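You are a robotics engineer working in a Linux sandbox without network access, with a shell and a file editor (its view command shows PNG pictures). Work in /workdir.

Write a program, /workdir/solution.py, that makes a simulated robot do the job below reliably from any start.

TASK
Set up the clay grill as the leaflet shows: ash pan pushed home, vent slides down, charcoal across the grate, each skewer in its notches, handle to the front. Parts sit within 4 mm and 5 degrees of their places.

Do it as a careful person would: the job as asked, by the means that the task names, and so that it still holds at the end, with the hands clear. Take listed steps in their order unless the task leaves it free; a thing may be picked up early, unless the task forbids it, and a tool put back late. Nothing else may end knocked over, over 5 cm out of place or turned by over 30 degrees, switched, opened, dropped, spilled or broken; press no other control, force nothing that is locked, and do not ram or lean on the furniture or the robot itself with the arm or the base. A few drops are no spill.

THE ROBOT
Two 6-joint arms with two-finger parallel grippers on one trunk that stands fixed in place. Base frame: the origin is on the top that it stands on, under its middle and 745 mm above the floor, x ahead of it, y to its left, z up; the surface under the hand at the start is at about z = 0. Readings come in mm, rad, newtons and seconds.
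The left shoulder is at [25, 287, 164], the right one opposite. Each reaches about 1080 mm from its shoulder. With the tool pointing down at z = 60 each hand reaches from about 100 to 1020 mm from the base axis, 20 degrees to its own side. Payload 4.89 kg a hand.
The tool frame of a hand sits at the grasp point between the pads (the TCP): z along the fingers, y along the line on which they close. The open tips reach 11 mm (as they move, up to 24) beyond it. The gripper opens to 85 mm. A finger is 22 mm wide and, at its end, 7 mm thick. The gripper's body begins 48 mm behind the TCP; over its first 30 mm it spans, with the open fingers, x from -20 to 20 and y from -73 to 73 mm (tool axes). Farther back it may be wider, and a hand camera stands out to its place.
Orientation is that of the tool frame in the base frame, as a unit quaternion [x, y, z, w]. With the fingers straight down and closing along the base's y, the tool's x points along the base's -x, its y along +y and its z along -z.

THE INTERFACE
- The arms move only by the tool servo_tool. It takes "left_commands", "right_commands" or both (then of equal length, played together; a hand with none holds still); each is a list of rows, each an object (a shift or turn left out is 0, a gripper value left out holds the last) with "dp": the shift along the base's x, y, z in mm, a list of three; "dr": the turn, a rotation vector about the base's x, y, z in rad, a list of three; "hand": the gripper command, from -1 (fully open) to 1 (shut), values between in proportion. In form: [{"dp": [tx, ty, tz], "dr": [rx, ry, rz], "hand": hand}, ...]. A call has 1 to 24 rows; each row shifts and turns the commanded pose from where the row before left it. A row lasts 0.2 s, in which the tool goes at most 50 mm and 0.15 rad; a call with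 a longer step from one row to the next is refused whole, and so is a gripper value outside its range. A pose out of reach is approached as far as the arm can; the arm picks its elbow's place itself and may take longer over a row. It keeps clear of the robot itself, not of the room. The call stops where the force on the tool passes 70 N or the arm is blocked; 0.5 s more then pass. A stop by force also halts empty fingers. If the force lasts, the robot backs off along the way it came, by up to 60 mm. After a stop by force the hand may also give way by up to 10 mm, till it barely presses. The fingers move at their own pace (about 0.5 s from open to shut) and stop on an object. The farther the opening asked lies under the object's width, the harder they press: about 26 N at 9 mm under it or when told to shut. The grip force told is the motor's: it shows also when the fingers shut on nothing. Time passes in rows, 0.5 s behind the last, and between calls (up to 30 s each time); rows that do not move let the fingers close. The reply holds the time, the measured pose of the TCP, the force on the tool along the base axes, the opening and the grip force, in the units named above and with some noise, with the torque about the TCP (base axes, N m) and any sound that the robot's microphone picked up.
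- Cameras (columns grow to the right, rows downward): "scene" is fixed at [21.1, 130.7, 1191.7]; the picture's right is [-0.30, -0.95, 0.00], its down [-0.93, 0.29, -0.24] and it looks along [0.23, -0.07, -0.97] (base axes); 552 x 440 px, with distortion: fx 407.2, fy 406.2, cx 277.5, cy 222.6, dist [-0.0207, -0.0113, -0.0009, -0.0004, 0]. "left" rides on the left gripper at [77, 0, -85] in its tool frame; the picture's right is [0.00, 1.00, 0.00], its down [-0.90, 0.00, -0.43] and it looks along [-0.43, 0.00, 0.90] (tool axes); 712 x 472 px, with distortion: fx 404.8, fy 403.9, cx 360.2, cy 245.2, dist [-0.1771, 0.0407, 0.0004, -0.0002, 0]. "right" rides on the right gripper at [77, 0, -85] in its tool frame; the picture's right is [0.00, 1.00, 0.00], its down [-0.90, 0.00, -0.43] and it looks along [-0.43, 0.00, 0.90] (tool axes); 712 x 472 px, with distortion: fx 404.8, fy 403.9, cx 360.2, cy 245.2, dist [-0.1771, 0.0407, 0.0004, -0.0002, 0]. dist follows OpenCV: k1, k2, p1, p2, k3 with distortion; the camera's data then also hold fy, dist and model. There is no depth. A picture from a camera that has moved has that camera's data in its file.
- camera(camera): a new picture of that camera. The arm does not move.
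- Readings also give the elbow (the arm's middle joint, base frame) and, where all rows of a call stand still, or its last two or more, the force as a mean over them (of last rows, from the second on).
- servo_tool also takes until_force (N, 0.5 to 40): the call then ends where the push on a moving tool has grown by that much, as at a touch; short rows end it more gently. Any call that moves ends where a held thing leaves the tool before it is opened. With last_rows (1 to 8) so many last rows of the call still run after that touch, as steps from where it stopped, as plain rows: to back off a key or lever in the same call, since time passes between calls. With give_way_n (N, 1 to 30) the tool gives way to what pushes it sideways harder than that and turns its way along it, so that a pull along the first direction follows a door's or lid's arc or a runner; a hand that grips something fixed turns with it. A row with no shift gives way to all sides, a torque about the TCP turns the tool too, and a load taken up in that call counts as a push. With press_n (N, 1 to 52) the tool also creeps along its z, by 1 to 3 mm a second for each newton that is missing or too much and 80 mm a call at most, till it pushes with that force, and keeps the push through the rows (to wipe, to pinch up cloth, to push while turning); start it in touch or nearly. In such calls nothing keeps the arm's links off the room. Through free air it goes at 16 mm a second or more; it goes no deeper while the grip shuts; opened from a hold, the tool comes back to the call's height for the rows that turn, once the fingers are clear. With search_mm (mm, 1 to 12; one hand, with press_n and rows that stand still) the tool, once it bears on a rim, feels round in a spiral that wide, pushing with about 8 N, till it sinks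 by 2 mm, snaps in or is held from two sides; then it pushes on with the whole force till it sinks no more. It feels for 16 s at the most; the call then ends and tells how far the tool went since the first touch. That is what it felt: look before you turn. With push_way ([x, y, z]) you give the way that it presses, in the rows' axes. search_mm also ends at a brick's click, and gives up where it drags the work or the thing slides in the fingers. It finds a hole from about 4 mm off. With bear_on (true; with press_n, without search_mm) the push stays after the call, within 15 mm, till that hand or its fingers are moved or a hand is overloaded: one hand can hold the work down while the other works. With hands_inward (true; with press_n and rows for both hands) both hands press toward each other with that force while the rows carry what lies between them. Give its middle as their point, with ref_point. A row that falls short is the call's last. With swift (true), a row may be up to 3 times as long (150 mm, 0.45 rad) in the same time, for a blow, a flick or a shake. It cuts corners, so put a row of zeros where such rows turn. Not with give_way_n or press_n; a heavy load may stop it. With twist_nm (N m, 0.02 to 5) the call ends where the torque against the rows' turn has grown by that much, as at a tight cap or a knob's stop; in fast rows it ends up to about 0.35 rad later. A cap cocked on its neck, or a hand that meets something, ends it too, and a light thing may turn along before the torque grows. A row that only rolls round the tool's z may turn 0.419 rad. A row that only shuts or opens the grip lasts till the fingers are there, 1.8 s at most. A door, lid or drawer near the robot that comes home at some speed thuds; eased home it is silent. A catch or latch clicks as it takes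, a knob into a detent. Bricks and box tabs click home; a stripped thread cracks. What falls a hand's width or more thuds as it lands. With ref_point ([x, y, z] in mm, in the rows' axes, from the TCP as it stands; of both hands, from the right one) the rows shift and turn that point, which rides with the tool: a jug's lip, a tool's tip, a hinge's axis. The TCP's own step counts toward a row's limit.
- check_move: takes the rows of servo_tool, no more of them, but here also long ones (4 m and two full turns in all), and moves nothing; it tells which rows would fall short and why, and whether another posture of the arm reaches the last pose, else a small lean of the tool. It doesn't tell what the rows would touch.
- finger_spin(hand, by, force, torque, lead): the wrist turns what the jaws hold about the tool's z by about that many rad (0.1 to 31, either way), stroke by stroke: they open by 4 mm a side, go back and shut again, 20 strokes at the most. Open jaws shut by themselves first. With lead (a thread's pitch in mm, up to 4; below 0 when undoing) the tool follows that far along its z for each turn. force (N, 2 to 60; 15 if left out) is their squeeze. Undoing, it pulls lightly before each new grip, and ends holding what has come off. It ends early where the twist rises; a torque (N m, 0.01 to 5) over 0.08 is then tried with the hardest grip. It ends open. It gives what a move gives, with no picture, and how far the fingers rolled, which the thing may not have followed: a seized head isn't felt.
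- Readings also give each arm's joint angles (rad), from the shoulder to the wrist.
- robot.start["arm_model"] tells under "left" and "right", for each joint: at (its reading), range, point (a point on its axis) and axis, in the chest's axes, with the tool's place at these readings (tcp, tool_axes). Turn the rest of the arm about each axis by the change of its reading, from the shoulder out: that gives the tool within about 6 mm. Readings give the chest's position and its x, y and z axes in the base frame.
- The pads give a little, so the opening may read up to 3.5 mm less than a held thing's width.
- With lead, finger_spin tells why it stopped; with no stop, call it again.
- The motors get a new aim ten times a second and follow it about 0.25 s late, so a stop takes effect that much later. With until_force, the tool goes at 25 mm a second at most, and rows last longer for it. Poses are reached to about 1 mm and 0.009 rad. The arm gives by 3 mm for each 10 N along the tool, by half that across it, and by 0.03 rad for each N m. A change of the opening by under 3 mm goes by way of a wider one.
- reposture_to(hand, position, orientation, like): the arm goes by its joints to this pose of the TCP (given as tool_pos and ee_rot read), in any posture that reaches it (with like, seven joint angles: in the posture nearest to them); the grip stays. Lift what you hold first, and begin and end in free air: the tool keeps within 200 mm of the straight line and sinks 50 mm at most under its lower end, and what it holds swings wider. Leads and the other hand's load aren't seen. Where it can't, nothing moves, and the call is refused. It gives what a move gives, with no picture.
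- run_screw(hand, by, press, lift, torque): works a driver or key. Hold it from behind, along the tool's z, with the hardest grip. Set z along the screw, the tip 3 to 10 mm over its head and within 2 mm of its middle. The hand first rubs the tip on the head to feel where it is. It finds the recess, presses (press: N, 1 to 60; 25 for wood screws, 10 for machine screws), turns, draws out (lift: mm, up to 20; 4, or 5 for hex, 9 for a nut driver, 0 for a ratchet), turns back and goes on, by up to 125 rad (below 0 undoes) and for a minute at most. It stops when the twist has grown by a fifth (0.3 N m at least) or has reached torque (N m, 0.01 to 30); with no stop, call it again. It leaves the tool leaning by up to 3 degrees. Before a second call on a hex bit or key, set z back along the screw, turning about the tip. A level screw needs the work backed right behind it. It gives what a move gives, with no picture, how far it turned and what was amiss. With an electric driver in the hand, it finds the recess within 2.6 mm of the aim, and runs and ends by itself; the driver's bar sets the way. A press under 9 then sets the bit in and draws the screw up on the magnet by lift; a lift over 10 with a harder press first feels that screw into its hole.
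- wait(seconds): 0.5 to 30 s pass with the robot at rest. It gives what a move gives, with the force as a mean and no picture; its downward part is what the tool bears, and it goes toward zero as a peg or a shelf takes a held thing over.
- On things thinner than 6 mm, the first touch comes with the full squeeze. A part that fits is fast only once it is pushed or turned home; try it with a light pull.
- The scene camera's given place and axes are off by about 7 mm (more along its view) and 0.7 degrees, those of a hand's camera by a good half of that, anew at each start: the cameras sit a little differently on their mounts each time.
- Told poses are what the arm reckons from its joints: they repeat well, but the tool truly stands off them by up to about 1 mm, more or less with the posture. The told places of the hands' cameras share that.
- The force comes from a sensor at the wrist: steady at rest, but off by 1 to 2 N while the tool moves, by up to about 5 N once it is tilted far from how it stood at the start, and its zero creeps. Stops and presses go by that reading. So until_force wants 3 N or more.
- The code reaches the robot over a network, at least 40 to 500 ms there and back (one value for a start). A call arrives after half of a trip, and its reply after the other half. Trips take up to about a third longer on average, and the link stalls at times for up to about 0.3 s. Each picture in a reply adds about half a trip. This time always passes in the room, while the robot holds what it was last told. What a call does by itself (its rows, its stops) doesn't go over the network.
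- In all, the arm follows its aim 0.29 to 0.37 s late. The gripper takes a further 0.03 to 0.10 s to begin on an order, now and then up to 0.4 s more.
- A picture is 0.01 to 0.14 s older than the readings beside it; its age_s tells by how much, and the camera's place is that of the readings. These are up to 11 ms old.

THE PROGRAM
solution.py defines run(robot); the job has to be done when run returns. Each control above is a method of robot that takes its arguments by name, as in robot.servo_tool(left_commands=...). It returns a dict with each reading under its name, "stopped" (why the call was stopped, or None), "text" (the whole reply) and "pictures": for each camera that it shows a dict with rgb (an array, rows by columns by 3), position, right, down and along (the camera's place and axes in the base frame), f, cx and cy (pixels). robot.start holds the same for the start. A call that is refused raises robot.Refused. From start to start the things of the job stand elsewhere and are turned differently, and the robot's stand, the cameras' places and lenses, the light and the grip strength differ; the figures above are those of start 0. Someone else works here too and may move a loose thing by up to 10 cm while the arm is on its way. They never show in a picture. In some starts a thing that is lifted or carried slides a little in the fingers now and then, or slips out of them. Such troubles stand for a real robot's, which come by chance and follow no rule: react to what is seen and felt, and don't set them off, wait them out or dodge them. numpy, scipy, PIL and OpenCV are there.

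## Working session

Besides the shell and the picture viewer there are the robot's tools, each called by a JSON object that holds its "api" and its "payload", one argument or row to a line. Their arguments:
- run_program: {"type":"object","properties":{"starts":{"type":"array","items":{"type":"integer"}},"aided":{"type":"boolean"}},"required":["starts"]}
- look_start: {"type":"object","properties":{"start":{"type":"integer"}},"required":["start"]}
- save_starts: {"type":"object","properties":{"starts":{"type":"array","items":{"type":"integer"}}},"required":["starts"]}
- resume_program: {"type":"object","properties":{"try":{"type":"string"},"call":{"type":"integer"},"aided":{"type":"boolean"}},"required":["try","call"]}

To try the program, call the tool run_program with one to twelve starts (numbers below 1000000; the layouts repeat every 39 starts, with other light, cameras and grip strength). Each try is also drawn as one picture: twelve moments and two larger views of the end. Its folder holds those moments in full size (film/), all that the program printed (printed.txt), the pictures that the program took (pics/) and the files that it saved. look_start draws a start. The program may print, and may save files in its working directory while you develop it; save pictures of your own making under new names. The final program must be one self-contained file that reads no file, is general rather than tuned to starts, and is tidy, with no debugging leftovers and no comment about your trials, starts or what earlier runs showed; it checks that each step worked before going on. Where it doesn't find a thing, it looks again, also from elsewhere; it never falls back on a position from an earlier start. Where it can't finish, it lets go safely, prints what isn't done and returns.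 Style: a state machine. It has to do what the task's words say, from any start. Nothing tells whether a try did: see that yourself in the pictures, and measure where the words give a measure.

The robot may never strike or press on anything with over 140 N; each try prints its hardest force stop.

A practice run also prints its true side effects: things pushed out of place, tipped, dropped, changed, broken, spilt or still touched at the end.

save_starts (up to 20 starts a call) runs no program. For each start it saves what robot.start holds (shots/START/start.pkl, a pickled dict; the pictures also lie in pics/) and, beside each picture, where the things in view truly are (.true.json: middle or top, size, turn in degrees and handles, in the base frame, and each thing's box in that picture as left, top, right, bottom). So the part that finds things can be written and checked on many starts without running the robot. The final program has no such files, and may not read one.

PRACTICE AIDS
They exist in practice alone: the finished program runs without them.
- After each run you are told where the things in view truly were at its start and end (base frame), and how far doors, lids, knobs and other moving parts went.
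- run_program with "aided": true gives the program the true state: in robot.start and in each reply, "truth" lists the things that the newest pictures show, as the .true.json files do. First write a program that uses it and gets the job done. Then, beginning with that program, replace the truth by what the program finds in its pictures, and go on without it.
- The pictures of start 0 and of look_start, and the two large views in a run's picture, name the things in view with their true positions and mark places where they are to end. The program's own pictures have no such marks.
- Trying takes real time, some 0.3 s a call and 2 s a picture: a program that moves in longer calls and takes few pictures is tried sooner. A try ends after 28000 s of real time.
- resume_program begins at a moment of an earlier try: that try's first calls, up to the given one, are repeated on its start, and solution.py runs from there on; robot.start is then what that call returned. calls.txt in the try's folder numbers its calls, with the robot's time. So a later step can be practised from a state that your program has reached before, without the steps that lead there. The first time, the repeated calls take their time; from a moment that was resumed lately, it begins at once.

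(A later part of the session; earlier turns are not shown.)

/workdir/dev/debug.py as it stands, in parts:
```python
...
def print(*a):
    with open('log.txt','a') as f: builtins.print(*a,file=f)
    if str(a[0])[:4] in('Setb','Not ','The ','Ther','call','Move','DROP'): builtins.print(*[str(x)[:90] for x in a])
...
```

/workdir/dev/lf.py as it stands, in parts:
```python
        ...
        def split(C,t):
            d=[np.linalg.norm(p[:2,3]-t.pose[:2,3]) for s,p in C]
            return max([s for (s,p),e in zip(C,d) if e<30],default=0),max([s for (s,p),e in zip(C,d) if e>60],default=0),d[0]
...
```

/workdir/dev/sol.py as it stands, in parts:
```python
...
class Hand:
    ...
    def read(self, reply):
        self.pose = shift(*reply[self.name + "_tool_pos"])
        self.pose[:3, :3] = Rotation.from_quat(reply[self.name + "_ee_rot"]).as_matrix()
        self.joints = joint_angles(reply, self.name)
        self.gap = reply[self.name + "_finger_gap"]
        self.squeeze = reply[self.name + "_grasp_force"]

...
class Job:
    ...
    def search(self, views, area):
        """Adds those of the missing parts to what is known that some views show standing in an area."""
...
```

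{"api": "run_program", "payload": {
  "starts": [138,139,140,141,142,143,144,145,146,147,148,149],
  "aided": true
}}

```text
start 138: the program ran to its end; ended at 848 s after 415 calls; force stops 0; side effects: none; picture: runs/055_start138/film.png
truly, at the start (base frame, mm): clay grill middle [487.0, 45.0, 58.0], turned -96.0 degrees; ash pan middle [294.0, 30.0, 15.0], turned -101.0 degrees; fire grate middle [241.0, 253.0, 11.0], turned -109.0 degrees; charcoal log middle [218.0, -114.0, 18.0], turned -107.0 degrees; charcoal log middle [281.0, -265.0, 18.0], turned -76.0 degrees; charcoal log middle [223.0, -347.0, 18.0], turned 74.0 degrees; vent slide middle [374.0, -144.0, 22.0], turned -77.0 degrees; vent slide middle [488.0, -195.0, 22.0], turned 85.0 degrees; rim frame middle [438.0, 340.0, 13.0], turned -91.0 degrees; notched bar middle [551.0, 359.0, 8.0], turned -82.0 degrees; notched bar middle [650.0, -302.0, 8.0], turned 105.0 degrees; dumpling skewer middle [463.0, -358.0, 18.0], turned -88.0 degrees; leek skewer middle [466.0, -410.0, 16.0], turned -88.0 degrees; meatball skewer middle [461.0, -306.0, 18.0], turned -88.0 degrees; leaflet middle [688.0, 255.0, 133.0], turned -90.0 degrees; square dish middle [465.0, -358.0, 6.0], turned -88.0 degrees
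truly, at the end (base frame, mm): clay grill middle [487.0, 45.0, 58.0], turned -96.0 degrees; ash pan middle [462.0, 48.0, 41.0], turned -96.0 degrees; fire grate middle [487.0, 46.0, 69.0], turned -96.0 degrees; charcoal log middle [495.0, 111.0, 82.0], turned -96.0 degrees; charcoal log middle [481.0, -20.0, 82.0], turned -95.0 degrees; charcoal log middle [489.0, 46.0, 82.0], turned 84.0 degrees; vent slide middle [474.0, -95.0, 52.0], turned -96.0 degrees; vent slide middle [501.0, 185.0, 52.0], turned 84.0 degrees; rim frame middle [487.0, 46.0, 116.0], turned -96.0 degrees; notched bar middle [541.0, 41.0, 127.0], turned -96.0 degrees; notched bar middle [432.0, 52.0, 127.0], turned 84.0 degrees; dumpling skewer middle [478.0, 113.0, 130.0], turned -96.0 degrees; leek skewer middle [470.0, 49.0, 130.0], turned -96.0 degrees; meatball skewer middle [465.0, -17.0, 130.0], turned -96.0 degrees
Setback: the log is not where it was seen
Setback: the left hand stopped on its way: stopped in row 2 (left hand): the held thing left the to
The grill is set up.
calls 415 pics 98 time 847.4 cpu 79.211554305

start 139: the program ran to its end; ended at 1016 s after 430 calls; force stops 0; side effects: none; picture: runs/055_start139/film.png
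truly, at the start (base frame, mm): clay grill middle [416.0, 87.0, 58.0], turned -91.0 degrees; ash pan middle [230.0, 74.0, 15.0], turned -91.0 degrees; fire grate middle [212.0, 429.0, 11.0], turned -97.0 degrees; charcoal log middle [193.0, 238.0, 18.0], turned -129.0 degrees; charcoal log middle [48.0, -207.0, 18.0], turned -175.0 degrees; charcoal log middle [126.0, -143.0, 18.0], turned 2.0 degrees; vent slide middle [258.0, -81.0, 22.0], turned 28.0 degrees; vent slide middle [445.0, -124.0, 22.0], turned -58.0 degrees; rim frame middle [384.0, 418.0, 13.0], turned -95.0 degrees; notched bar middle [503.0, 370.0, 8.0], turned -89.0 degrees; notched bar middle [698.0, -184.0, 8.0], turned 88.0 degrees; dumpling skewer middle [365.0, -264.0, 18.0], turned -88.0 degrees; leek skewer middle [370.0, -395.0, 11.0], turned 56.0 degrees; meatball skewer middle [363.0, -212.0, 18.0], turned -88.0 degrees; leaflet middle [626.0, 286.0, 133.0], turned -90.0 degrees; square dish middle [366.0, -264.0, 6.0], turned -88.0 degrees
truly, at the end (base frame, mm): clay grill middle [416.0, 86.0, 58.0], turned -91.0 degrees; ash pan middle [391.0, 86.0, 41.0], turned -91.0 degrees; fire grate middle [417.0, 87.0, 69.0], turned -91.0 degrees; charcoal log middle [417.0, 21.0, 82.0], turned -91.0 degrees; charcoal log middle [416.0, 87.0, 82.0], turned 89.0 degrees; charcoal log middle [418.0, 153.0, 82.0], turned 89.0 degrees; vent slide middle [413.0, -55.0, 52.0], turned -91.0 degrees; rim frame middle [417.0, 87.0, 116.0], turned -91.0 degrees; notched bar middle [362.0, 88.0, 127.0], turned -91.0 degrees; notched bar middle [472.0, 85.0, 127.0], turned 89.0 degrees; dumpling skewer middle [402.0, 152.0, 130.0], turned -91.0 degrees; leek skewer middle [401.0, 87.0, 130.0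], turned -91.0 degrees; meatball skewer middle [399.0, 22.0, 130.0], turned -91.0 degrees
Setback: the vent slide is not where it was seen
Setback: the log is not where it was seen
The grill is set up.
calls 430 pics 96 time 1016.2 cpu 139.048494651

start 140: the program ran to its end; ended at 953 s after 469 calls; force stops 0; side effects: none; picture: runs/055_start140/film.png
truly, at the start (base frame, mm): clay grill middle [452.0, -38.0, 58.0], turned -92.0 degrees; ash pan middle [282.0, -3.0, 15.0], turned -94.0 degrees; fire grate middle [270.0, 384.0, 11.0], turned 80.0 degrees; charcoal log middle [279.0, -145.0, 18.0], turned -57.0 degrees; charcoal log middle [169.0, -221.0, 18.0], turned 173.0 degrees; charcoal log middle [262.0, -389.0, 18.0], turned -84.0 degrees; vent slide middle [327.0, -231.0, 22.0], turned -57.0 degrees; vent slide middle [434.0, -215.0, 22.0], turned 107.0 degrees; rim frame middle [436.0, 301.0, 13.0], turned -90.0 degrees; notched bar middle [568.0, 255.0, 8.0], turned -86.0 degrees; notched bar middle [635.0, -166.0, 8.0], turned -110.0 degrees; dumpling skewer middle [425.0, -365.0, 18.0], turned -90.0 degrees; leek skewer middle [441.0, -498.0, 11.0], turned 42.0 degrees; meatball skewer middle [425.0, -313.0, 18.0], turned -90.0 degrees; leaflet middle [696.0, 249.0, 133.0], turned -90.0 degrees; square dish middle [427.0, -365.0, 6.0], turned -90.0 degrees
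truly, at the end (base frame, mm): clay grill middle [453.0, -38.0, 58.0], turned -92.0 degrees; ash pan middle [428.0, -37.0, 41.0], turned -92.0 degrees; fire grate middle [453.0, -39.0, 69.0], turned 88.0 degrees; charcoal log middle [455.0, 27.0, 82.0], turned 88.0 degrees; charcoal log middle [453.0, -39.0, 82.0], turned 88.0 degrees; charcoal log middle [452.0, -105.0, 82.0], turned -92.0 degrees; vent slide middle [457.0, 103.0, 52.0], turned 88.0 degrees; vent slide middle [448.0, -179.0, 52.0], turned -92.0 degrees; rim frame middle [453.0, -38.0, 116.0], turned -92.0 degrees; notched bar middle [399.0, -36.0, 127.0], turned -92.0 degrees; notched bar middle [508.0, -40.0, 127.0], turned -92.0 degrees; dumpling skewer middle [439.0, 29.0, 130.0], turned -92.0 degrees; leek skewer middle [436.0, -37.0, 130.0], turned -92.0 degrees; meatball skewer middle [435.0, -103.0, 130.0], turned -92.0 degrees; pine panel middle [407.0, 700.0, 78.0], turned -90.0 degrees; maple panel middle [355.0, 700.0, 78.0], turned -90.0 degrees
Setback: the ash pan has slid too far in the fingers
Setback: the right hand stopped on its way: stopped in row 7 (right hand): the held thing left the 
The grill is set up.
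calls 469 pics 101 time 953.2 cpu 78.499306057

start 141: the program ran to its end; ended at 894 s after 428 calls; force stops 0; side effects: none; picture: runs/055_start141/film.png
truly, at the start (base frame, mm): clay grill middle [463.0, 69.0, 58.0], turned -89.0 degrees; ash pan middle [265.0, 128.0, 15.0], turned -109.0 degrees; fire grate middle [267.0, 363.0, 11.0], turned -87.0 degrees; charcoal log middle [230.0, -58.0, 18.0], turned -108.0 degrees; charcoal log middle [172.0, -147.0, 18.0], turned 120.0 degrees; charcoal log middle [175.0, -327.0, 18.0], turned -94.0 degrees; vent slide middle [328.0, -145.0, 22.0], turned -110.0 degrees; vent slide middle [333.0, -70.0, 22.0], turned 81.0 degrees; rim frame middle [441.0, 423.0, 13.0], turned -83.0 degrees; notched bar middle [556.0, 355.0, 8.0], turned -91.0 degrees; notched bar middle [599.0, -73.0, 8.0], turned 72.0 degrees; dumpling skewer middle [396.0, -305.0, 18.0], turned -62.0 degrees; leek skewer middle [415.0, -363.0, 16.0], turned -72.0 degrees; meatball skewer middle [372.0, -259.0, 18.0], turned -62.0 degrees; leaflet middle [691.0, 343.0, 133.0], turned -91.0 degrees; square dish middle [398.0, -304.0, 6.0], turned -62.0 degrees
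truly, at the end (base frame, mm): clay grill middle [464.0, 68.0, 58.0], turned -88.0 degrees; ash pan middle [438.0, 67.0, 41.0], turned -88.0 degrees; fire grate middle [464.0, 68.0, 69.0], turned -88.0 degrees; charcoal log middle [463.0, 135.0, 82.0], turned -88.0 degrees; charcoal log middle [466.0, 3.0, 82.0], turned 92.0 degrees; charcoal log middle [465.0, 68.0, 82.0], turned -88.0 degrees; vent slide middle [468.0, -73.0, 52.0], turned -88.0 degrees; vent slide middle [460.0, 209.0, 52.0], turned 92.0 degrees; rim frame middle [464.0, 68.0, 116.0], turned -88.0 degrees; notched bar middle [519.0, 70.0, 127.0], turned -88.0 degrees; notched bar middle [410.0, 67.0, 127.0], turned 92.0 degrees; dumpling skewer middle [445.0, 134.0, 130.0], turned -88.0 degrees; leek skewer middle [449.0, 67.0, 130.0], turned -88.0 degrees; meatball skewer middle [449.0, 3.0, 130.0], turned -88.0 degrees
Setback: the rim frame is not where it was seen
The grill is set up.
calls 428 pics 100 time 893.7 cpu 71.493764741

start 142: the program ran to its end; ended at 764 s after 380 calls; force stops 0; side effects: none; picture: runs/055_start142/film.png
truly, at the start (base frame, mm): clay grill middle [504.0, 28.0, 58.0], turned -93.0 degrees; ash pan middle [304.0, 22.0, 15.0], turned -118.0 degrees; fire grate middle [275.0, 256.0, 11.0], turned -105.0 degrees; charcoal log middle [240.0, -133.0, 18.0], turned -89.0 degrees; charcoal log middle [475.0, -460.0, 18.0], turned 105.0 degrees; charcoal log middle [258.0, -418.0, 18.0], turned 169.0 degrees; vent slide middle [346.0, -143.0, 22.0], turned -161.0 degrees; vent slide middle [488.0, -191.0, 22.0], turned 112.0 degrees; rim frame middle [446.0, 324.0, 13.0], turned -91.0 degrees; notched bar middle [563.0, 338.0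, 8.0], turned -85.0 degrees; notched bar middle [653.0, -276.0, 8.0], turned -39.0 degrees; dumpling skewer middle [426.0, -315.0, 18.0], turned -90.0 degrees; leek skewer middle [440.0, -368.0, 16.0], turned -96.0 degrees; meatball skewer middle [426.0, -263.0, 18.0], turned -90.0 degrees; leaflet middle [699.0, 280.0, 133.0], turned -90.0 degrees; square dish middle [427.0, -315.0, 6.0], turned -90.0 degrees
truly, at the end (base frame, mm): clay grill middle [504.0, 28.0, 58.0], turned -93.0 degrees; ash pan middle [479.0, 29.0, 41.0], turned -93.0 degrees; fire grate middle [504.0, 29.0, 69.0], turned -93.0 degrees; charcoal log middle [509.0, 95.0, 82.0], turned -93.0 degrees; charcoal log middle [501.0, -36.0, 82.0], turned 87.0 degrees; charcoal log middle [506.0, 28.0, 82.0], turned 88.0 degrees; vent slide middle [497.0, -113.0, 52.0], turned -93.0 degrees; rim frame middle [504.0, 28.0, 116.0], turned -93.0 degrees; notched bar middle [560.0, 25.0, 127.0], turned -93.0 degrees; notched bar middle [450.0, 30.0, 127.0], turned -93.0 degrees; dumpling skewer middle [491.0, 95.0, 130.0], turned -93.0 degrees; leek skewer middle [487.0, 29.0, 130.0], turned -93.0 degrees; meatball skewer middle [484.0, -37.0, 130.0], turned -93.0 degrees
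The grill is set up.
calls 380 pics 85 time 763.9 cpu 60.915417164

start 143: the program ran to its end; ended at 708 s after 412 calls; force stops 0; side effects: none; picture: runs/055_start143/film.png
truly, at the start (base frame, mm): clay grill middle [460.0, -69.0, 58.0], turned -88.0 degrees; ash pan middle [269.0, -39.0, 15.0], turned -19.0 degrees; fire grate middle [180.0, 201.0, 11.0], turned -115.0 degrees; charcoal log middle [293.0, -224.0, 18.0], turned 13.0 degrees; charcoal log middle [207.0, -387.0, 18.0], turned 39.0 degrees; charcoal log middle [204.0, -273.0, 18.0], turned 138.0 degrees; vent slide middle [369.0, -251.0, 22.0], turned -94.0 degrees; vent slide middle [500.0, -273.0, 22.0], turned 64.0 degrees; rim frame middle [433.0, 237.0, 13.0], turned -78.0 degrees; notched bar middle [555.0, 309.0, 8.0], turned 92.0 degrees; notched bar middle [630.0, -197.0, 8.0], turned -95.0 degrees; dumpling skewer middle [433.0, -423.0, 18.0], turned -90.0 degrees; leek skewer middle [434.0, -475.0, 16.0], turned -90.0 degrees; meatball skewer middle [433.0, -371.0, 18.0], turned -90.0 degrees; leaflet middle [692.0, 174.0, 133.0], turned -90.0 degrees; square dish middle [435.0, -423.0, 6.0], turned -90.0 degrees
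truly, at the end (base frame, mm): clay grill middle [460.0, -69.0, 58.0], turned -88.0 degrees; ash pan middle [434.0, -71.0, 41.0], turned -88.0 degrees; fire grate middle [460.0, -69.0, 69.0], turned -88.0 degrees; charcoal log middle [457.0, -1.0, 82.0], turned 92.0 degrees; charcoal log middle [462.0, -68.0, 82.0], turned 92.0 degrees; charcoal log middle [463.0, -134.0, 82.0], turned 92.0 degrees; vent slide middle [465.0, -210.0, 52.0], turned -88.0 degrees; vent slide middle [455.0, 71.0, 52.0], turned 92.0 degrees; rim frame middle [460.0, -69.0, 116.0], turned -88.0 degrees; notched bar middle [406.0, -72.0, 127.0], turned 93.0 degrees; notched bar middle [515.0, -67.0, 127.0], turned -88.0 degrees; dumpling skewer middle [442.0, -4.0, 130.0], turned -88.0 degrees; leek skewer middle [444.0, -70.0, 130.0], turned -88.0 degrees; meatball skewer middle [446.0, -135.0, 130.0], turned -87.0 degrees
Setback: the log is not where it was seen
The grill is set up.
calls 412 pics 93 time 707.6 cpu 61.735946702

start 144: the program ran to its end; ended at 873 s after 398 calls; force stops 0; side effects: none; picture: runs/055_start144/film.png
truly, at the start (base frame, mm): clay grill middle [469.0, 43.0, 58.0], turned -82.0 degrees; fire grate middle [182.0, 242.0, 11.0], turned -106.0 degrees; charcoal log middle [306.0, -127.0, 18.0], turned -3.0 degrees; charcoal log middle [226.0, -201.0, 18.0], turned -145.0 degrees; charcoal log middle [202.0, -343.0, 18.0], turned -56.0 degrees; vent slide middle [369.0, -207.0, 22.0], turned -87.0 degrees; vent slide middle [476.0, -140.0, 22.0], turned 76.0 degrees; rim frame middle [448.0, 364.0, 13.0], turned -94.0 degrees; notched bar middle [561.0, 379.0, 8.0], turned -92.0 degrees; notched bar middle [683.0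, -228.0, 8.0], turned 43.0 degrees; dumpling skewer middle [410.0, -335.0, 18.0], turned -84.0 degrees; leek skewer middle [415.0, -387.0, 16.0], turned -84.0 degrees; meatball skewer middle [405.0, -284.0, 18.0], turned -84.0 degrees; leaflet middle [695.0, 336.0, 133.0], turned -91.0 degrees; square dish middle [411.0, -335.0, 6.0], turned -84.0 degrees
truly, at the end (base frame, mm): clay grill middle [469.0, 43.0, 58.0], turned -82.0 degrees; ash pan middle [444.0, 41.0, 41.0], turned -82.0 degrees; fire grate middle [468.0, 43.0, 69.0], turned -82.0 degrees; charcoal log middle [479.0, -22.0, 82.0], turned -82.0 degrees; charcoal log middle [459.0, 108.0, 82.0], turned -82.0 degrees; charcoal log middle [470.0, 43.0, 82.0], turned -82.0 degrees; vent slide middle [490.0, -96.0, 52.0], turned -82.0 degrees; rim frame middle [469.0, 44.0, 116.0], turned -82.0 degrees; notched bar middle [414.0, 35.0, 127.0], turned -82.0 degrees; notched bar middle [523.0, 52.0, 127.0], turned 98.0 degrees; dumpling skewer middle [443.0, 106.0, 130.0], turned -82.0 degrees; leek skewer middle [450.0, 40.0, 130.0], turned -82.0 degrees; meatball skewer middle [462.0, -25.0, 130.0], turned -82.0 degrees
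Setback: the left hand stopped on its way: stopped in row 8 (left hand): the held thing left the to
The grill is set up.
calls 398 pics 90 time 872.5 cpu 67.395703341

start 145: the program ran to its end; ended at 661 s after 382 calls; force stops 0; side effects: none; picture: runs/055_start145/film.png
truly, at the start (base frame, mm): clay grill middle [484.0, 81.0, 58.0], turned -83.0 degrees; ash pan middle [258.0, 122.0, 15.0], turned -59.0 degrees; fire grate middle [258.0, 396.0, 11.0], turned -65.0 degrees; charcoal log middle [133.0, -66.0, 18.0], turned -163.0 degrees; charcoal log middle [219.0, -195.0, 18.0], turned -103.0 degrees; charcoal log middle [257.0, -50.0, 18.0], turned 69.0 degrees; vent slide middle [389.0, -138.0, 22.0], turned -90.0 degrees; vent slide middle [359.0, -48.0, 22.0], turned 93.0 degrees; rim frame middle [445.0, 391.0, 13.0], turned -86.0 degrees; notched bar middle [562.0, 372.0, 8.0], turned -88.0 degrees; notched bar middle [671.0, -144.0, 8.0], turned -62.0 degrees; dumpling skewer middle [452.0, -263.0, 18.0], turned -89.0 degrees; leek skewer middle [473.0, -385.0, 12.0], turned 157.0 degrees; meatball skewer middle [451.0, -211.0, 18.0], turned -89.0 degrees; square dish middle [453.0, -263.0, 6.0], turned -89.0 degrees; leaflet middle [691.0, 318.0, 133.0], turned -91.0 degrees
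truly, at the end (base frame, mm): clay grill middle [484.0, 81.0, 58.0], turned -83.0 degrees; ash pan middle [459.0, 77.0, 41.0], turned -83.0 degrees; fire grate middle [485.0, 83.0, 69.0], turned -84.0 degrees; charcoal log middle [492.0, 17.0, 82.0], turned -83.0 degrees; charcoal log middle [485.0, 83.0, 82.0], turned -83.0 degrees; charcoal log middle [477.0, 148.0, 82.0], turned 97.0 degrees; vent slide middle [501.0, -58.0, 52.0], turned -83.0 degrees; vent slide middle [467.0, 222.0, 52.0], turned 97.0 degrees; rim frame middle [485.0, 82.0, 116.0], turned -83.0 degrees; notched bar middle [540.0, 89.0, 127.0], turned -83.0 degrees; notched bar middle [431.0, 74.0, 127.0], turned -83.0 degrees; dumpling skewer middle [460.0, 145.0, 130.0], turned -83.0 degrees; leek skewer middle [467.0, 79.0, 130.0], turned -83.0 degrees; meatball skewer middle [476.0, 14.0, 130.0], turned -83.0 degrees
The grill is set up.
calls 382 pics 85 time 661.0 cpu 65.597965032

start 146: the program ran to its end; ended at 703 s after 332 calls; force stops 0; side effects: none; picture: runs/055_start146/film.png
truly, at the start (base frame, mm): clay grill middle [480.0, -286.0, 58.0], turned -89.0 degrees; ash pan middle [273.0, -270.0, 15.0], turned -104.0 degrees; fire grate middle [256.0, -44.0, 11.0], turned -102.0 degrees; charcoal log middle [242.0, -431.0, 18.0], turned -157.0 degrees; charcoal log middle [124.0, -540.0, 18.0], turned 134.0 degrees; charcoal log middle [204.0, -678.0, 18.0], turned -89.0 degrees; vent slide middle [330.0, -447.0, 22.0], turned -60.0 degrees; vent slide middle [432.0, -477.0, 22.0], turned 117.0 degrees; rim frame middle [425.0, 62.0, 13.0], turned -91.0 degrees; notched bar middle [551.0, 143.0, 8.0], turned 90.0 degrees; notched bar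 middle [666.0, -385.0, 8.0], turned -73.0 degrees; dumpling skewer middle [422.0, -609.0, 18.0], turned -85.0 degrees; leek skewer middle [438.0, -712.0, 12.0], turned -134.0 degrees; meatball skewer middle [417.0, -557.0, 18.0], turned -85.0 degrees; leaflet middle [699.0, -20.0, 133.0], turned -90.0 degrees
truly, at the end (base frame, mm): clay grill middle [480.0, -286.0, 58.0], turned -89.0 degrees; ash pan middle [454.0, -286.0, 41.0], turned -89.0 degrees; fire grate middle [479.0, -285.0, 69.0], turned -88.0 degrees; charcoal log middle [481.0, -352.0, 82.0], turned -89.0 degrees; charcoal log middle [478.0, -286.0, 82.0], turned -89.0 degrees; charcoal log middle [479.0, -219.0, 82.0], turned -89.0 degrees; vent slide middle [483.0, -427.0, 52.0], turned -89.0 degrees; vent slide middle [476.0, -146.0, 52.0], turned 91.0 degrees; rim frame middle [480.0, -286.0, 116.0], turned -89.0 degrees; notched bar middle [567.0, 128.0, 6.0], turned 88.0 degrees; notched bar middle [535.0, -284.0, 127.0], turned -89.0 degrees; dumpling skewer middle [422.0, -609.0, 18.0], turned -85.0 degrees; leek skewer middle [438.0, -712.0, 12.0], turned -134.0 degrees; meatball skewer middle [417.0, -557.0, 18.0], turned -85.0 degrees; pine panel middle [406.0, 450.0, 78.0], turned -90.0 degrees; maple panel middle [355.0, 450.0, 78.0], turned -90.0 degrees
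Setback: the right hand stopped on its way: stopped in row 1 (right hand): the held thing left the 
There is no way to bring the front bar to its place.
Not done: front bar, dumpling skewer, leek skewer, meatball skewer
calls 332 pics 74 time 702.9 cpu 88.33699596

start 147: the program ran to its end; ended at 738 s after 402 calls; force stops 0; side effects: none; picture: runs/055_start147/film.png
truly, at the start (base frame, mm): clay grill middle [458.0, -91.0, 58.0], turned -89.0 degrees; ash pan middle [277.0, -57.0, 15.0], turned -91.0 degrees; fire grate middle [152.0, 155.0, 11.0], turned -104.0 degrees; charcoal log middle [257.0, -215.0, 18.0], turned 94.0 degrees; charcoal log middle [266.0, -321.0, 18.0], turned -124.0 degrees; charcoal log middle [244.0, -527.0, 18.0], turned 69.0 degrees; vent slide middle [358.0, -269.0, 22.0], turned -104.0 degrees; vent slide middle [500.0, -275.0, 22.0], turned 90.0 degrees; rim frame middle [327.0, 217.0, 13.0], turned -93.0 degrees; notched bar middle [454.0, 248.0, 8.0], turned -97.0 degrees; notched bar middle [655.0, -353.0, 8.0], turned -120.0 degrees; dumpling skewer middle [442.0, -431.0, 18.0], turned -109.0 degrees; leek skewer middle [425.0, -480.0, 16.0], turned -109.0 degrees; meatball skewer middle [459.0, -382.0, 18.0], turned -109.0 degrees; square dish middle [444.0, -432.0, 6.0], turned -109.0 degrees; leaflet middle [681.0, 165.0, 133.0], turned -90.0 degrees
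truly, at the end (base frame, mm): clay grill middle [458.0, -91.0, 58.0], turned -89.0 degrees; ash pan middle [432.0, -91.0, 41.0], turned -89.0 degrees; fire grate middle [458.0, -91.0, 69.0], turned -90.0 degrees; charcoal log middle [458.0, -25.0, 82.0], turned 90.0 degrees; charcoal log middle [459.0, -158.0, 82.0], turned -87.0 degrees; charcoal log middle [458.0, -91.0, 82.0], turned 91.0 degrees; vent slide middle [460.0, -233.0, 52.0], turned -89.0 degrees; rim frame middle [459.0, -91.0, 116.0], turned -89.0 degrees; notched bar middle [404.0, -93.0, 127.0], turned -89.0 degrees; notched bar middle [514.0, -92.0, 127.0], turned -90.0 degrees; dumpling skewer middle [440.0, -27.0, 130.0], turned -89.0 degrees; leek skewer middle [440.0, -93.0, 130.0], turned -89.0 degrees; meatball skewer middle [443.0, -159.0, 130.0], turned -90.0 degrees; pine panel middle [406.0, 650.0, 78.0], turned -90.0 degrees; maple panel middle [355.0, 650.0, 78.0], turned -90.0 degrees; pine panel middle [450.0, 650.0, 78.0], turned -90.0 degrees
The grill is set up.
calls 402 pics 92 time 737.6 cpu 63.33393923

start 148: the program ran to its end; ended at 1062 s after 562 calls; force stops 0; side effects: none; picture: runs/055_start148/film.png
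truly, at the start (base frame, mm): clay grill middle [455.0, 24.0, 58.0], turned -87.0 degrees; ash pan middle [265.0, 22.0, 15.0], turned -91.0 degrees; fire grate middle [169.0, 262.0, 11.0], turned -79.0 degrees; charcoal log middle [306.0, -123.0, 18.0], turned 99.0 degrees; charcoal log middle [170.0, -186.0, 18.0], turned -102.0 degrees; charcoal log middle [273.0, -405.0, 18.0], turned -57.0 degrees; vent slide middle [323.0, -191.0, 22.0], turned -111.0 degrees; vent slide middle [458.0, -169.0, 22.0], turned 179.0 degrees; rim frame middle [416.0, 349.0, 13.0], turned -114.0 degrees; notched bar middle [557.0, 330.0, 8.0], turned -90.0 degrees; notched bar middle [611.0, -218.0, 8.0], turned 61.0 degrees; dumpling skewer middle [426.0, -315.0, 18.0], turned -90.0 degrees; leek skewer middle [441.0, -440.0, 11.0], turned 106.0 degrees; meatball skewer middle [426.0, -263.0, 18.0], turned -90.0 degrees; leaflet middle [686.0, 307.0, 133.0], turned -92.0 degrees; square dish middle [427.0, -315.0, 6.0], turned -90.0 degrees
truly, at the end (base frame, mm): clay grill middle [455.0, 23.0, 58.0], turned -87.0 degrees; ash pan middle [429.0, 21.0, 41.0], turned -87.0 degrees; fire grate middle [454.0, 23.0, 69.0], turned -87.0 degrees; charcoal log middle [452.0, 89.0, 82.0], turned 93.0 degrees; charcoal log middle [457.0, -43.0, 82.0], turned -87.0 degrees; charcoal log middle [456.0, 24.0, 82.0], turned -87.0 degrees; vent slide middle [462.0, -117.0, 52.0], turned -87.0 degrees; vent slide middle [448.0, 164.0, 52.0], turned 93.0 degrees; rim frame middle [455.0, 23.0, 116.0], turned -87.0 degrees; notched bar middle [400.0, 20.0, 127.0], turned -87.0 degrees; notched bar middle [510.0, 25.0, 127.0], turned 93.0 degrees; dumpling skewer middle [436.0, 87.0,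 130.0], turned -87.0 degrees; leek skewer middle [436.0, 20.0, 130.0], turned -87.0 degrees; meatball skewer middle [441.0, -44.0, 130.0], turned -87.0 degrees
Setback: the vent slide stays 28 mm short of its place
Setback: the vent slide is not where it was seen
Setback: the vent slide stays 38 mm short of its place
Setback: the vent slide stays 47 mm short of its place
The grill is set up.
calls 562 pics 123 time 1061.4 cpu 85.396785219

start 149: the program ran to its end; ended at 879 s after 475 calls; force stops 0; side effects: none; picture: runs/055_start149/film.png
truly, at the start (base frame, mm): clay grill middle [460.0, -70.0, 58.0], turned -90.0 degrees; ash pan middle [246.0, -47.0, 15.0], turned 77.0 degrees; fire grate middle [183.0, 232.0, 11.0], turned -70.0 degrees; charcoal log middle [284.0, -548.0, 18.0], turned 0.0 degrees; charcoal log middle [658.0, -141.0, 18.0], turned 145.0 degrees; charcoal log middle [250.0, -327.0, 18.0], turned 123.0 degrees; vent slide middle [358.0, -274.0, 22.0], turned -107.0 degrees; vent slide middle [475.0, -306.0, 22.0], turned 95.0 degrees; rim frame middle [393.0, 246.0, 13.0], turned -71.0 degrees; notched bar middle [560.0, 78.0, 8.0], turned -91.0 degrees; notched bar middle [670.0, -348.0, 8.0], turned -107.0 degrees; dumpling skewer middle [453.0, -463.0, 18.0], turned -98.0 degrees; leek skewer middle [445.0, -514.0, 16.0], turned -98.0 degrees; meatball skewer middle [460.0, -411.0, 18.0], turned -98.0 degrees; leaflet middle [699.0, 180.0, 133.0], turned -90.0 degrees; square dish middle [454.0, -463.0, 6.0], turned -98.0 degrees
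truly, at the end (base frame, mm): clay grill middle [460.0, -70.0, 58.0], turned -90.0 degrees; ash pan middle [435.0, -70.0, 41.0], turned -90.0 degrees; fire grate middle [459.0, -70.0, 69.0], turned -90.0 degrees; charcoal log middle [461.0, -3.0, 82.0], turned 90.0 degrees; charcoal log middle [460.0, -69.0, 82.0], turned 90.0 degrees; charcoal log middle [462.0, -135.0, 82.0], turned 90.0 degrees; vent slide middle [460.0, -211.0, 52.0], turned -90.0 degrees; vent slide middle [461.0, 71.0, 52.0], turned 90.0 degrees; rim frame middle [460.0, -70.0, 116.0], turned -90.0 degrees; notched bar middle [515.0, -71.0, 127.0], turned -90.0 degrees; notched bar middle [405.0, -69.0, 127.0], turned -90.0 degrees; dumpling skewer middle [443.0, -5.0, 130.0], turned -90.0 degrees; leek skewer middle [442.0, -70.0, 130.0], turned -90.0 degrees; meatball skewer middle [444.0, -136.0, 130.0], turned -90.0 degrees; pine panel middle [406.0, 650.0, 78.0], turned -90.0 degrees; pine panel middle [450.0, 650.0, 78.0], turned -90.0 degrees
Setback: the left hand stopped on its way: stopped in row 7 (left hand): the held thing left the to
Setback: the log is not where it was seen
Setback: the log is no longer held as it was taken
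The grill is set up.
calls 475 pics 110 time 879.1 cpu 75.539135931
```

```bash
cd /workdir; sed -n '/PLAN notched bar/,$p' runs/055_start146/log.txt | grep -v "rim frame s=\|grill s=" | cut -c1-200 | tail -22; echo; grep -v "grill s=" runs/055_start148/log.txt | sed -n '/PLAN vent/,/PLAN grate/p' | cut -c1-185 | head -90
```

```text
    VERIFY back bar [-0.6  0.5  2. ] [-0.3 -0.1 -0.1]
[306 t=620] PLAN notched bar at [551.1 143.4   0. ] -> front bar right lean 0 x [-1.  0. -0.] open 30 cost 4.0 cpu 1.6
    fit v[68] notched bar s=0.88 last=[0.88, 297.23] d=[-0.1  0.2  0.2] r=[0.  0.  0.1] vs truth [-0.   0.6  0.2] yaw 0.3 tilt 0.0/0
    fit v[68, 69] notched bar s=0.79 last=[0.72, 227.81] d=[-0.1 -0.   0.5] r=[ 0.  0. -0.] vs truth [-0.1  0.6  0.7] yaw 0.3 tilt 0.0/0
    gap 11.9 24.2
      stop: stopped in row 1 (right hand): the held thing left the tool; the commanded pose is now the measured one [-0.4 -0.7  0.4] at [-427.3  136.2   53.2] [ 0.  -0.  -0.8] []
Setback: the right hand stopped on its way: stopped in row 1 (right hand): the held thing left the tool; the commanded pose is now the measured one
   MOVED sight_grill notched bar [567.0, 128.0, 6.0] 88.0 tilt 90
[322 t=650] sight_grill up to v70 [] ['notched bar']
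    fit v[71, 72, 73, 74] ash pan s=0.00 last=[0.0, 0.0] d=[0. 0. 0.] r=[0. 0. 0.] vs truth [ 2.  -2.1  0.2] yaw 0.6 tilt 0.1/0
    fit v[71, 72, 73, 74] vent slide s=0.00 last=[0.0, 0.0] d=[0. 0. 0.] r=[0. 0. 0.] vs truth [2.3 0.1 2.7] yaw 0.2 tilt 4.3/1
    fit v[71, 72, 73, 74] vent slide s=0.91 last=[0.0, 0.0] d=[-0.7  0.5  0.2] r=[-0.2 -0.  -0.3] vs truth [ 0.8 -0.2 -1.1] yaw 0.3 tilt 0.1/2
    fit v[71, 72, 73, 74] grate s=0.70 last=[0.0, 0.0] d=[ 9.1  0.3 -0.4] r=[-0.5 -0.5 -0. ] vs truth [10.8 -2.8 -0.1] yaw -0.1 tilt 1.0/0
    fit v[71, 72, 73, 74] log s=0.75 last=[0.0, 0.0] d=[ 0.  -0.6  0.1] r=[-0.3 -0.1 -1.5] vs truth [ 1.8 -4.1 -1.1] yaw -1.0 tilt 0.3/0
    fit v[71, 72, 73, 74] log s=0.00 last=[0.0, 0.0] d=[0. 0. 0.] r=[0. 0. 0.] vs truth [ 1.5 -0.9  0.1] yaw 0.6 tilt 0.2/0
    fit v[71, 72, 73, 74] log s=0.00 last=[0.0, 0.0] d=[ 1.3  1.8 -0.8] r=[ 0.1 -0.1 -0.6] vs truth [ 2.1  0.8 -0.6] yaw -0.1 tilt 0.3/0
    fit v[71, 72, 73, 74] notched bar s=0.59 last=[0.0, 0.0] d=[-2.   6.   0.8] r=[-1.   0.1  1.3] vs truth [-0.6  5.   1.5] yaw 1.8 tilt 1.2/0
[330 t=664] inspect up to v74 ['notched bar vs truth [0.5 0.5 1.6] yaw 0.4 tilt 95.2/90'] []
   found [('notche', 559, 129, 88)] cpu 36.1
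There is no way to bring the front bar to its place.
Not done: front bar, dumpling skewer, leek skewer, meatball skewer
calls 332 pics 74 time 702.9 cpu 88.33699596

[61 t=141] PLAN vent slide at [ 457.8 -169.9    0. ] -> [ 440.  -186.2] left lean 0 x [-0.  1. -0.] open 17 cost 9.6 cpu 1.9
    fit v[21] vent slide s=0.91 last=[0.91, 101.77] d=[-0.   0.5 -0.3] r=[ 0.   0.  -0.1] vs truth [-0.3 -0.4 -0.3] yaw -0.1 tilt 0.0/0
    fit v[21, 22] vent slide s=0.90 last=[0.87, 92.24] d=[-0.1 -0.1  0.2] r=[ 0.   0.  -0.2] vs truth [-0.4 -0.5 -0.1] yaw -0.2 tilt 0.0/0
    gap 2.9 23.6
      stop: stopped in row 14 (left hand): touch [-0.2 -0.4  0.6] at [-0.1  0.3  0.6] [ 0.2  0.4 -0.2] []
    seated off [-0.1  0.3  0.6] [ 0.2  0.4 -0.2] squeeze 23.6 tries 0
   MOVED sight_grill vent slide [440.0, -186.0, 22.0] 180.0 tilt 0
[82 t=181] sight_grill up to v23 [] []
[82 t=181] PLAN vent slide at [ 322.7 -191.5    0. ] -> right vent slide left lean 13 x [-1.   0.   0.2] open 28 cost 2.7 cpu 2.5
    fit v[24] vent slide s=0.96 last=[0.96, 106.67] d=[ 0.  -0.  -0.7] r=[ 0.   0.  -0.3] vs truth [-0.3 -0.5 -0.7] yaw -0.2 tilt 0.0/0
    fit v[24, 25] vent slide s=0.92 last=[0.89, 107.77] d=[-0.3 -0.   0.3] r=[0. 0. 0.] vs truth [-0.6 -0.5 -0.4] yaw -0.2 tilt 0.0/0
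    gap 9.9 28.6
    fit v[26] vent slide held s=0.92 last=[0.92, 83.87] d=[-0.7 -0.1 -0.1] r=[-0.  -0.7 -0. ] vs truth [-0.4 -0.6 -0.7] yaw -0.0 tilt 0.9/0
      stop: stopped in row 9 (left hand): touch [-0.6 -0.1  1.7] at [-0.1 -0.3 -0.7] [-0.2  0.2  0. ] []
    seated off [-0.1 -0.3 -0.7] [-0.2  0.2  0. ] squeeze 28.8 tries 0
    fit v[27, 28] vent slide s=0.84 last=[0.82, 87.11] d=[ 0.2 -0.2 -1.3] r=[ 0.  -0.2 -0.2] vs truth [-0.2 -0.8 -1.3] yaw -0.4 tilt 0.2/2
    VERIFY right vent slide [ 0.2  0.2 -0.6] [ 0.2  0.  -0.2]
[107 t=231] PLAN vent slide at [ 440.  -186.2    0. ] -> left vent slide right lean 13 x [-1.   0.   0.2] open 28 cost 3.1 cpu 1.4
    fit v[29] vent slide s=0.91 last=[0.91, 104.92] d=[ 0.4 -0.1  0.1] r=[0.  0.  0.1] vs truth [ 0.4 -0.3  0.1] yaw 0.1 tilt 0.0/0
    fit v[29, 30] vent slide s=0.86 last=[0.85, 102.9] d=[-0.4  0.2  0.7] r=[ 0.   0.  -0.1] vs truth [-0.1 -0.1  0.8] yaw -0.0 tilt 0.0/0
    gap 9.9 29.3
    fit v[31] vent slide held s=0.70 last=[0.7, 98.14] d=[-4.1 -0.2 12.6] r=[  0.3 -12.8  -0.2] vs truth [-0.1 -1.1  0.5] yaw -0.0 tilt 12.9/23
    fit v[31, 32] vent slide held s=0.83 last=[0.83, 95.29] d=[1.5 0.  0.4] r=[-0.   0.  -0.2] vs truth [-0.4 -2.8  1.5] yaw 0.7 tilt 0.4/11
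    fit v[31, 32, 33] vent slide held s=0.84 last=[0.84, 93.04] d=[-0.4 -0.   0.5] r=[ 0.  -0.1 -0. ] vs truth [ 0.2 -3.1  0.7] yaw 0.7 tilt 0.5/11
      stop: stopped in row 10 (right hand): touch [0.1 3.9 0.2] at [-1.6 -0.4 31.8] [-0.2  0.2 -0.2] []
    not seated, try 1
    fit v[34] vent slide held s=0.89 last=[0.89, 100.09] d=[-0.4  0.1  0.2] r=[-0.1 -0.4 -0.1] vs truth [-0.3 -2.3  0.5] yaw -0.1 tilt 0.3/10
      stop: stopped in row 9 (right hand): touch [-0.7  2.2  0.1] at [-1.1 -0.2 34.4] [-0.2 -0.1  0.1] []
    not seated, try 2
    fit v[35] vent slide held s=0.90 last=[0.9, 100.04] d=[-0.2  0.   0.4] r=[-0.  -0.1 -0. ] vs truth [ 0.5 -2.6  0.5] yaw 0.6 tilt 0.3/10
      stop: stopped in row 7 (right hand): touch [-0.1  2.4  1. ] at [ 0.6  0.3 42. ] [ 0.3 -0.  -0.3] []
    not seated, try 3
    fit v[36] vent slide held s=0.92 last=[0.92, 100.03] d=[-0.2  0.   0.3] r=[-0.1 -0.  -0. ] vs truth [ 0.6 -3.1 -0.5] yaw 0.1 tilt 0.2/10
      stop: stopped in row 10 (right hand): touch [-0.5  4.3  0.4] at [-1.6 -0.2 31.2] [-0.2  0.2  0.2] []
    not seated, try 4
    fit v[37] vent slide held s=0.93 last=[0.93, 100.11] d=[-0.1  0.   0.2] r=[ 0. -0. -0.] vs truth [ 0.1 -2.7 -0.7] yaw 0.7 tilt 0.4/9
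      stop: stopped in row 9 (right hand): touch [-0.3  2.2 -0.1] at [-1.1  0.8 35.8] [-0.  -0.1 -0.1] []
    not seated, try 5
    fit v[38] vent slide held s=0.92 last=[0.92, 100.02] d=[-0.2 -0.1  0.3] r=[0.2 0.  0.1] vs truth [ 0.1 -2.4 -0.4] yaw -0.2 tilt 0.2/10
      stop: stopped in row 11 (right hand): touch [-1.1  4.9 -0.6] at [-1.7 -1.1 28.3] [0.2 0.3 0.1] []
Setback: the vent slide stays 28 mm short of its place
      stop: stopped in row 12 (right hand): touch [-0.7  2.9  1.8] at [0.1 0.7 3.2] [ 0.1 -0.  -0.2] []
    seated off [0.1 0.7 3.2] [ 0.1 -0.  -0.2] squeeze 28.7 tries 0
   MOVED sight_grill vent slide [474.0, 225.0, 22.0] 119.0 tilt 0
[162 t=334] sight_grill up to v39 [] []
[162 t=334] PLAN vent slide at [480.  213.8   0. ] -> left vent slide left lean 13 x [-1.   0.   0.2] open 28 cost 2.7 cpu 1.4
    fit v[40] vent slide s=0.95 last=[0.95, 101.37] d=[-6.  10.8 -0.1] r=[ 0.  0. -1.] vs truth [ 0.  -0.4 -0.1] yaw -0.0 tilt 0.0/0
Setback: the vent slide is not where it was seen
[171 t=356] sight_grill up to v41 [] []
[171 t=356] PLAN vent slide at [474.  224.6  -0.1] -> left vent slide left lean 7 x [-1.   0.   0.1] open 28 cost 3.8 cpu 1.2
    fit v[42] vent slide s=0.93 last=[0.93, 101.97] d=[ 0.1  0.4 -0.6] r=[0.  0.  0.1] vs truth [ 0.2 -0.  -0.7] yaw 0.1 tilt 0.0/0
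    fit v[42, 43] vent slide s=0.93 last=[0.92, 106.65] d=[-0.   0.1 -0.2] r=[0.  0.  0.1] vs truth [ 0.1  0.1 -0.9] yaw 0.2 tilt 0.0/0
    gap 9.9 28.8
    fit v[44] vent slide held s=0.83 last=[0.83, 89.31] d=[-10.6  -0.7  13. ] r=[  0.5 -23.6   0.5] vs truth [ 0.4  3.8 -6.5] yaw -0.4 tilt 23.5/23
    fit v[44, 45] vent slide held s=0.91 last=[0.85, 105.13] d=[ 7.4  0.2 -3.8] r=[ 0.4  6.5 -0.4] vs truth [ 0.5 -2.6 -1.6] yaw 0.1 tilt 6.7/1
    fit v[44, 45, 46] vent slide held s=0.87 last=[0.81, 105.01] d=[-0.2  0.   0.2] r=[-0.1 -0.1  0.1] vs truth [-0.1 -2.2 -2.3] yaw -0.2 tilt 0.1/6
      stop: stopped in row 8 (left hand): touch [ 1.9 -1.2  1. ] at [ 1.1 -0.5 38.9] [ 0.1 -0.1 -0.2] []
    not seated, try 1
    fit v[47] vent slide held s=0.79 last=[0.79, 105.4] d=[-0.1  0.   0. ] r=[ 0.  -0.  -0.1] vs truth [-0.3 -1.9 -3.1] yaw -0.1 tilt 0.1/6
      stop: stopped in row 8 (left hand): touch [ 1.5 -0.7  1.7] at [-0.   0.4 38.9] [ 0.2 -0.  -0.1] []
    not seated, try 2
    fit v[48] vent slide held s=0.79 last=[0.79, 105.21] d=[0. 0. 0.] r=[-0.  0. -0.] vs truth [ 0.4 -1.8 -1.8] yaw 0.4 tilt 0.3/6
      stop: stopped in row 8 (left hand): touch [ 1.6 -0.4  1.6] at [ 0.7 -0.9 39.2] [-0.4 -0.1  0.5] []
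    not seated, try 3
    fit v[49] vent slide held s=0.79 last=[0.79, 105.43] d=[ 0. -0.  0.] r=[-0.   0.   0.1] vs truth [ 0.2 -1.8 -2.5] yaw -0.2 tilt 0.2/6
      stop: stopped in row 8 (left hand): touch [ 1.3 -0.6  1.7] at [-0.4  0.4 38.9] [ 0.2  0.  -0.2] []
    not seated, try 4
    fit v[50] vent slide held s=0.83 last=[0.83, 105.29] d=[-0.2  0.   0.2] r=[-0.1 -0.  -0. ] vs truth [-0.2 -1.4 -3.2] yaw -0.2 tilt 0.4/6
      stop: stopped in row 8 (left hand): touch [ 1.9 -1.2  1.4] at [-0.1  1.  38.9] [-0.2  0.4 -0. ] []
    not seated, try 5
    fit v[51] vent slide held s=0.78 last=[0.78, 105.32] d=[0.1 0.1 0. ] r=[-0.   0.  -0.1] vs truth [ 0.3 -1.9 -2.7] yaw -0.1 tilt 0.3/6
      stop: stopped in row 8 (left hand): touch [ 1.6 -0.7  1.9] at [ 0.1 -0.8 38.5] [ 0.4 -0.2 -0. ] []
Setback: the vent slide stays 38 mm short of its place
      stop: stopped in row 14 (left hand): touch [ 0.1 -1.   2.3] at [ 0.2 -0.3 -0.9] [-0.2 -0.  -0.1] []
    seated off [ 0.2 -0.3 -0.9] [-0.2 -0.  -0.1] squeeze 29.3 tries 0
   MOVED sight_grill vent slide [480.0, 220.0, 22.0] 90.0 tilt 0
[223 t=439] sight_grill up to v52 [] []
[223 t=439] PLAN vent slide at [480.  213.8   0. ] -> left vent slide left lean 20 x [-0.9  0.   0.3] open 28 cost 3.4 cpu 1.1
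    fit v[53] vent slide s=0.91 last=[0.91, 106.31] d=[ 0.6  6.1 -0.2] r=[ 0.   0.  -0.6] vs truth [ 0.6 -0.1 -0.2] yaw -0.6 tilt 0.0/0
    fit v[53, 54] vent slide s=0.88 last=[0.88, 107.7] d=[-0.1  0.2 -0. ] r=[0.  0.  0.1] vs truth [ 0.5  0.1 -0.2] yaw -0.5 tilt 0.0/0
    gap 9.9 28.9
    fit v[55] vent slide held s=0.83 last=[0.83, 97.06] d=[-4.   0.4 -0.8] r=[-0.5 -8.7 -0.3] vs truth [-0.3  1.7  1.1] yaw -0.1 tilt 8.7/4
    fit v[55, 56] vent slide held s=0.80 last=[0.82, 97.69] d=[-0.   0.1  0.1] r=[-0.1 -0.  -0. ] vs truth [0.2 2.4 0.6] yaw -0.0 tilt 0.4/4
      stop: stopped in row 6 (left hand): touch [ 1.6  2.8 -0.6] at [-2.4 -0.3 45.5] [-0.3  0.5  0.1] []
    not seated, try 1
    fit v[57] vent slide held s=0.82 last=[0.82, 97.68] d=[0.  0.  0.1] r=[-0.1  0.  -0.1] vs truth [-0.7  2.   0.7] yaw 0.0 tilt 0.6/5
      stop: stopped in row 5 (left hand): touch [1.4 4.  0. ] at [-2.1 -0.1 46.5] [ 0.1 -0.1  0.1] []
    not seated, try 2
    fit v[58] vent slide held s=0.82 last=[0.82, 97.36] d=[ 0. -0. -0.] r=[ 0. -0.  0.] vs truth [-0.6  2.1  0.8] yaw 0.0 tilt 0.5/5
      stop: stopped in row 5 (left hand): touch [ 1.8 -0.3  0.9] at [-2.3  0.3 49.2] [ 0.1 -0.4  0. ] []
```

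```bash
cd /workdir; cat > dev/dst.py <<'E'
import re,glob,collections
runs=[f for f in sorted(glob.glob('runs/0*/log.txt')) if int(f.split('/')[1][:3]) in (18,19,26,31,32,33,34,35,38,39,46,50,51,53,55)]
print(len(runs));C=collections.Counter()
for f in runs:
    L=open(f).read().split('\n');cur=None
    for i,l in enumerate(L):
        m=re.search(r'PLAN (.*?) at',l)
        if m: cur=m[1]
        if l.startswith('Setback') and ('left the' in l or 'no longer held' in l or 'slid too far' in l):
            mv=[x.split(cur)[-1].strip() for x in L[i+1:i+12] if 'MOVED' in x and cur in x][:1]
            kind='drop' if 'left the' in l else 'slid'
            C[cur,kind]+=1
            if cur in('notched bar','vent slide'): print(f.split('/')[1],cur,kind,mv,[x for x in L if x.startswith(('Not done','The grill is'))])
print(C)
E
python3 dev/dst.py | cut -c1-170
```

```text
121
031_start14 notched bar drop ['[505.0, 50.0, 8.0] -79.0 tilt 0'] ['The grill is set up.']
032_start26 vent slide slid ['[401.0, -266.0, 22.0] 0.0 tilt 0'] ['The grill is set up.']
035_start46 notched bar drop [] ['The grill is set up.']
039_start84 notched bar drop [] ['The grill is set up.']
039_start89 notched bar drop ['[570.0, 268.0, 8.0] 84.0 tilt 0'] ['The grill is set up.']
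046_start99 notched bar drop ['[548.0, 351.0, 8.0] -83.0 tilt 0'] ['The grill is set up.']
053_start134 notched bar drop [] ['The grill is set up.']
053_start134 notched bar drop [] ['The grill is set up.']
055_start144 notched bar drop ['[563.0, 372.0, 8.0] -87.0 tilt 0'] ['The grill is set up.']
055_start146 notched bar drop ['[567.0, 128.0, 6.0] 88.0 tilt 90'] ['Not done: front bar, dumpling skewer, leek skewer, meatball skewer']
Counter({('log', 'drop'): 19, ('notched bar', 'drop'): 9, ('log', 'slid'): 6, ('rim frame', 'drop'): 5, ('dumpling skewer', 'drop'): 4, ('grate', 'drop'): 3, ('meatball s
```

```bash
cd /workdir; sed -n '/^def tumbles/,/^def fits_from/p' dev/src/50_vision.py | head -70; grep -n "def feel_to" -A14 dev/src/40_hand.py; grep -n "def hand_balls" -A22 dev/src/*.py; cat dev/slidetest.py
```

```text
def tumbles(views, shape, area, solid):
    """Random poses where a part that topples easily may lie; the slimmer it is, the more it turns about an axis."""
    look, count = {SLIDE: (STEEL_LUMP, 600), BAR: (BAR, 100)}.get(shape, (None, 0))
    seeds = likely_places(views, look, area, solid, 3, 0, 0.3) if look else []
    random = np.random.default_rng(0)
    middle = shape.balls[:, :3].mean(0)
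    squares = (shape.balls[:, :3] - middle) ** 2
    spins = 1600 / (squares.sum(1, keepdims=True) - squares).max(0)
    for score, seed in seeds:
        for _ in range(round(count * score ** 4 / sum(other ** 4 for other, _ in seeds))):
            pose = shift(*random.normal(0, 6, 3)) @ seed @ shift(*middle)
            for axis in np.argsort(spins):
                pose = pose @ turn(np.eye(3)[axis], random.normal(0, spins[axis]))
            yield pose @ shift(*-middle)


def fits_from(views, shape, starts, solid, obstacle):
64:    def feel_to(self, path, step, target):
65-        """Goes through the poses slowly, and no farther than to a touch."""
66-        stop = self.follow(path, step=step, until_force=7)
67-        if stop and apart(self.pose, path[-1])[0] > 3:
68-            raise Setback(f"the {self.name} hand stopped before {target}: {stop}")
69-
70-    def set_gap(self, gap):
71-        self.send([{"hand": float(np.clip(1 - 2 * gap / FULL_GAP, -1, 1))}])
72-
73-    def pinch(self, width):
74-        """Closes the fingers on soft food, just so far that they hold it without a dent."""
75-        for gap in width - np.arange(0.8, 3.4, 0.5):
76-            self.set_gap(gap + 6)
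77-            self.set_gap(gap)
78-            if self.squeeze > 2.4:
dev/src/30_arm.py:37:def hand_balls(gap):
dev/src/30_arm.py-38-    """The gripper and its camera, in the tool frame."""
dev/src/30_arm.py-39-    tip, outer, inner = finger_joints(gap)
dev/src/30_arm.py-40-    half = gap / 2
dev/src/30_arm.py-41-    finger = [beads([x, half + 3.5, tip - 3.5], [x, half + 3.5, tip - 34], 3.5, 6)
dev/src/30_arm.py-42-              for x in (-7.5, -2.5, 2.5, 7.5)]
dev/src/30_arm.py-43-    for side in (-1, 1):
dev/src/30_arm.py-44-        finger += [beads([4 * side, half + 9, tip - 11], [4 * side, half + 9, tip - 36], 4, 4),
dev/src/30_arm.py-45-                   beads(*(outer + 7 * side * X), 8, 5), beads(*(inner + 12 * side * X), 8, 4)]
dev/src/30_arm.py-46-    finger = np.vstack(finger)
dev/src/30_arm.py-47-    collar = [(26 * math.cos(a), 26 * math.sin(a), -114, 12) for a in np.arange(8) * math.pi / 4]
dev/src/30_arm.py-48-    body = [(0, 0, -68, 20), (0, 22, -85, 21), (0, -22, -85, 21), (0, 0, -138, 38),
dev/src/30_arm.py-49-            (81, 0, -98, 20), (52, 0, -117, 10), (-43, 0, -93, 16), (-43, 0, -110, 16)]
dev/src/30_arm.py-50-    return np.vstack([finger, finger * [1, -1, 1, 1], collar, body])
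dev/src/30_arm.py-51-
dev/src/30_arm.py-52-
dev/src/30_arm.py-53-def bulk_of(balls):
dev/src/30_arm.py-54-    """A hand's balls without those of the finger pads."""
dev/src/30_arm.py-55-    return balls[balls[:, 3] > 5]
dev/src/30_arm.py-56-
dev/src/30_arm.py-57-
dev/src/30_arm.py-58-class Linkage:
dev/src/30_arm.py-59-    """Kinematics of one arm, with its elbow up and its wrist pointing outward."""


DROPS={PAN:0,SLIDE:3}
GOALS[:]=GOALS[1:3]
Job.review=lambda job:job.finish
```

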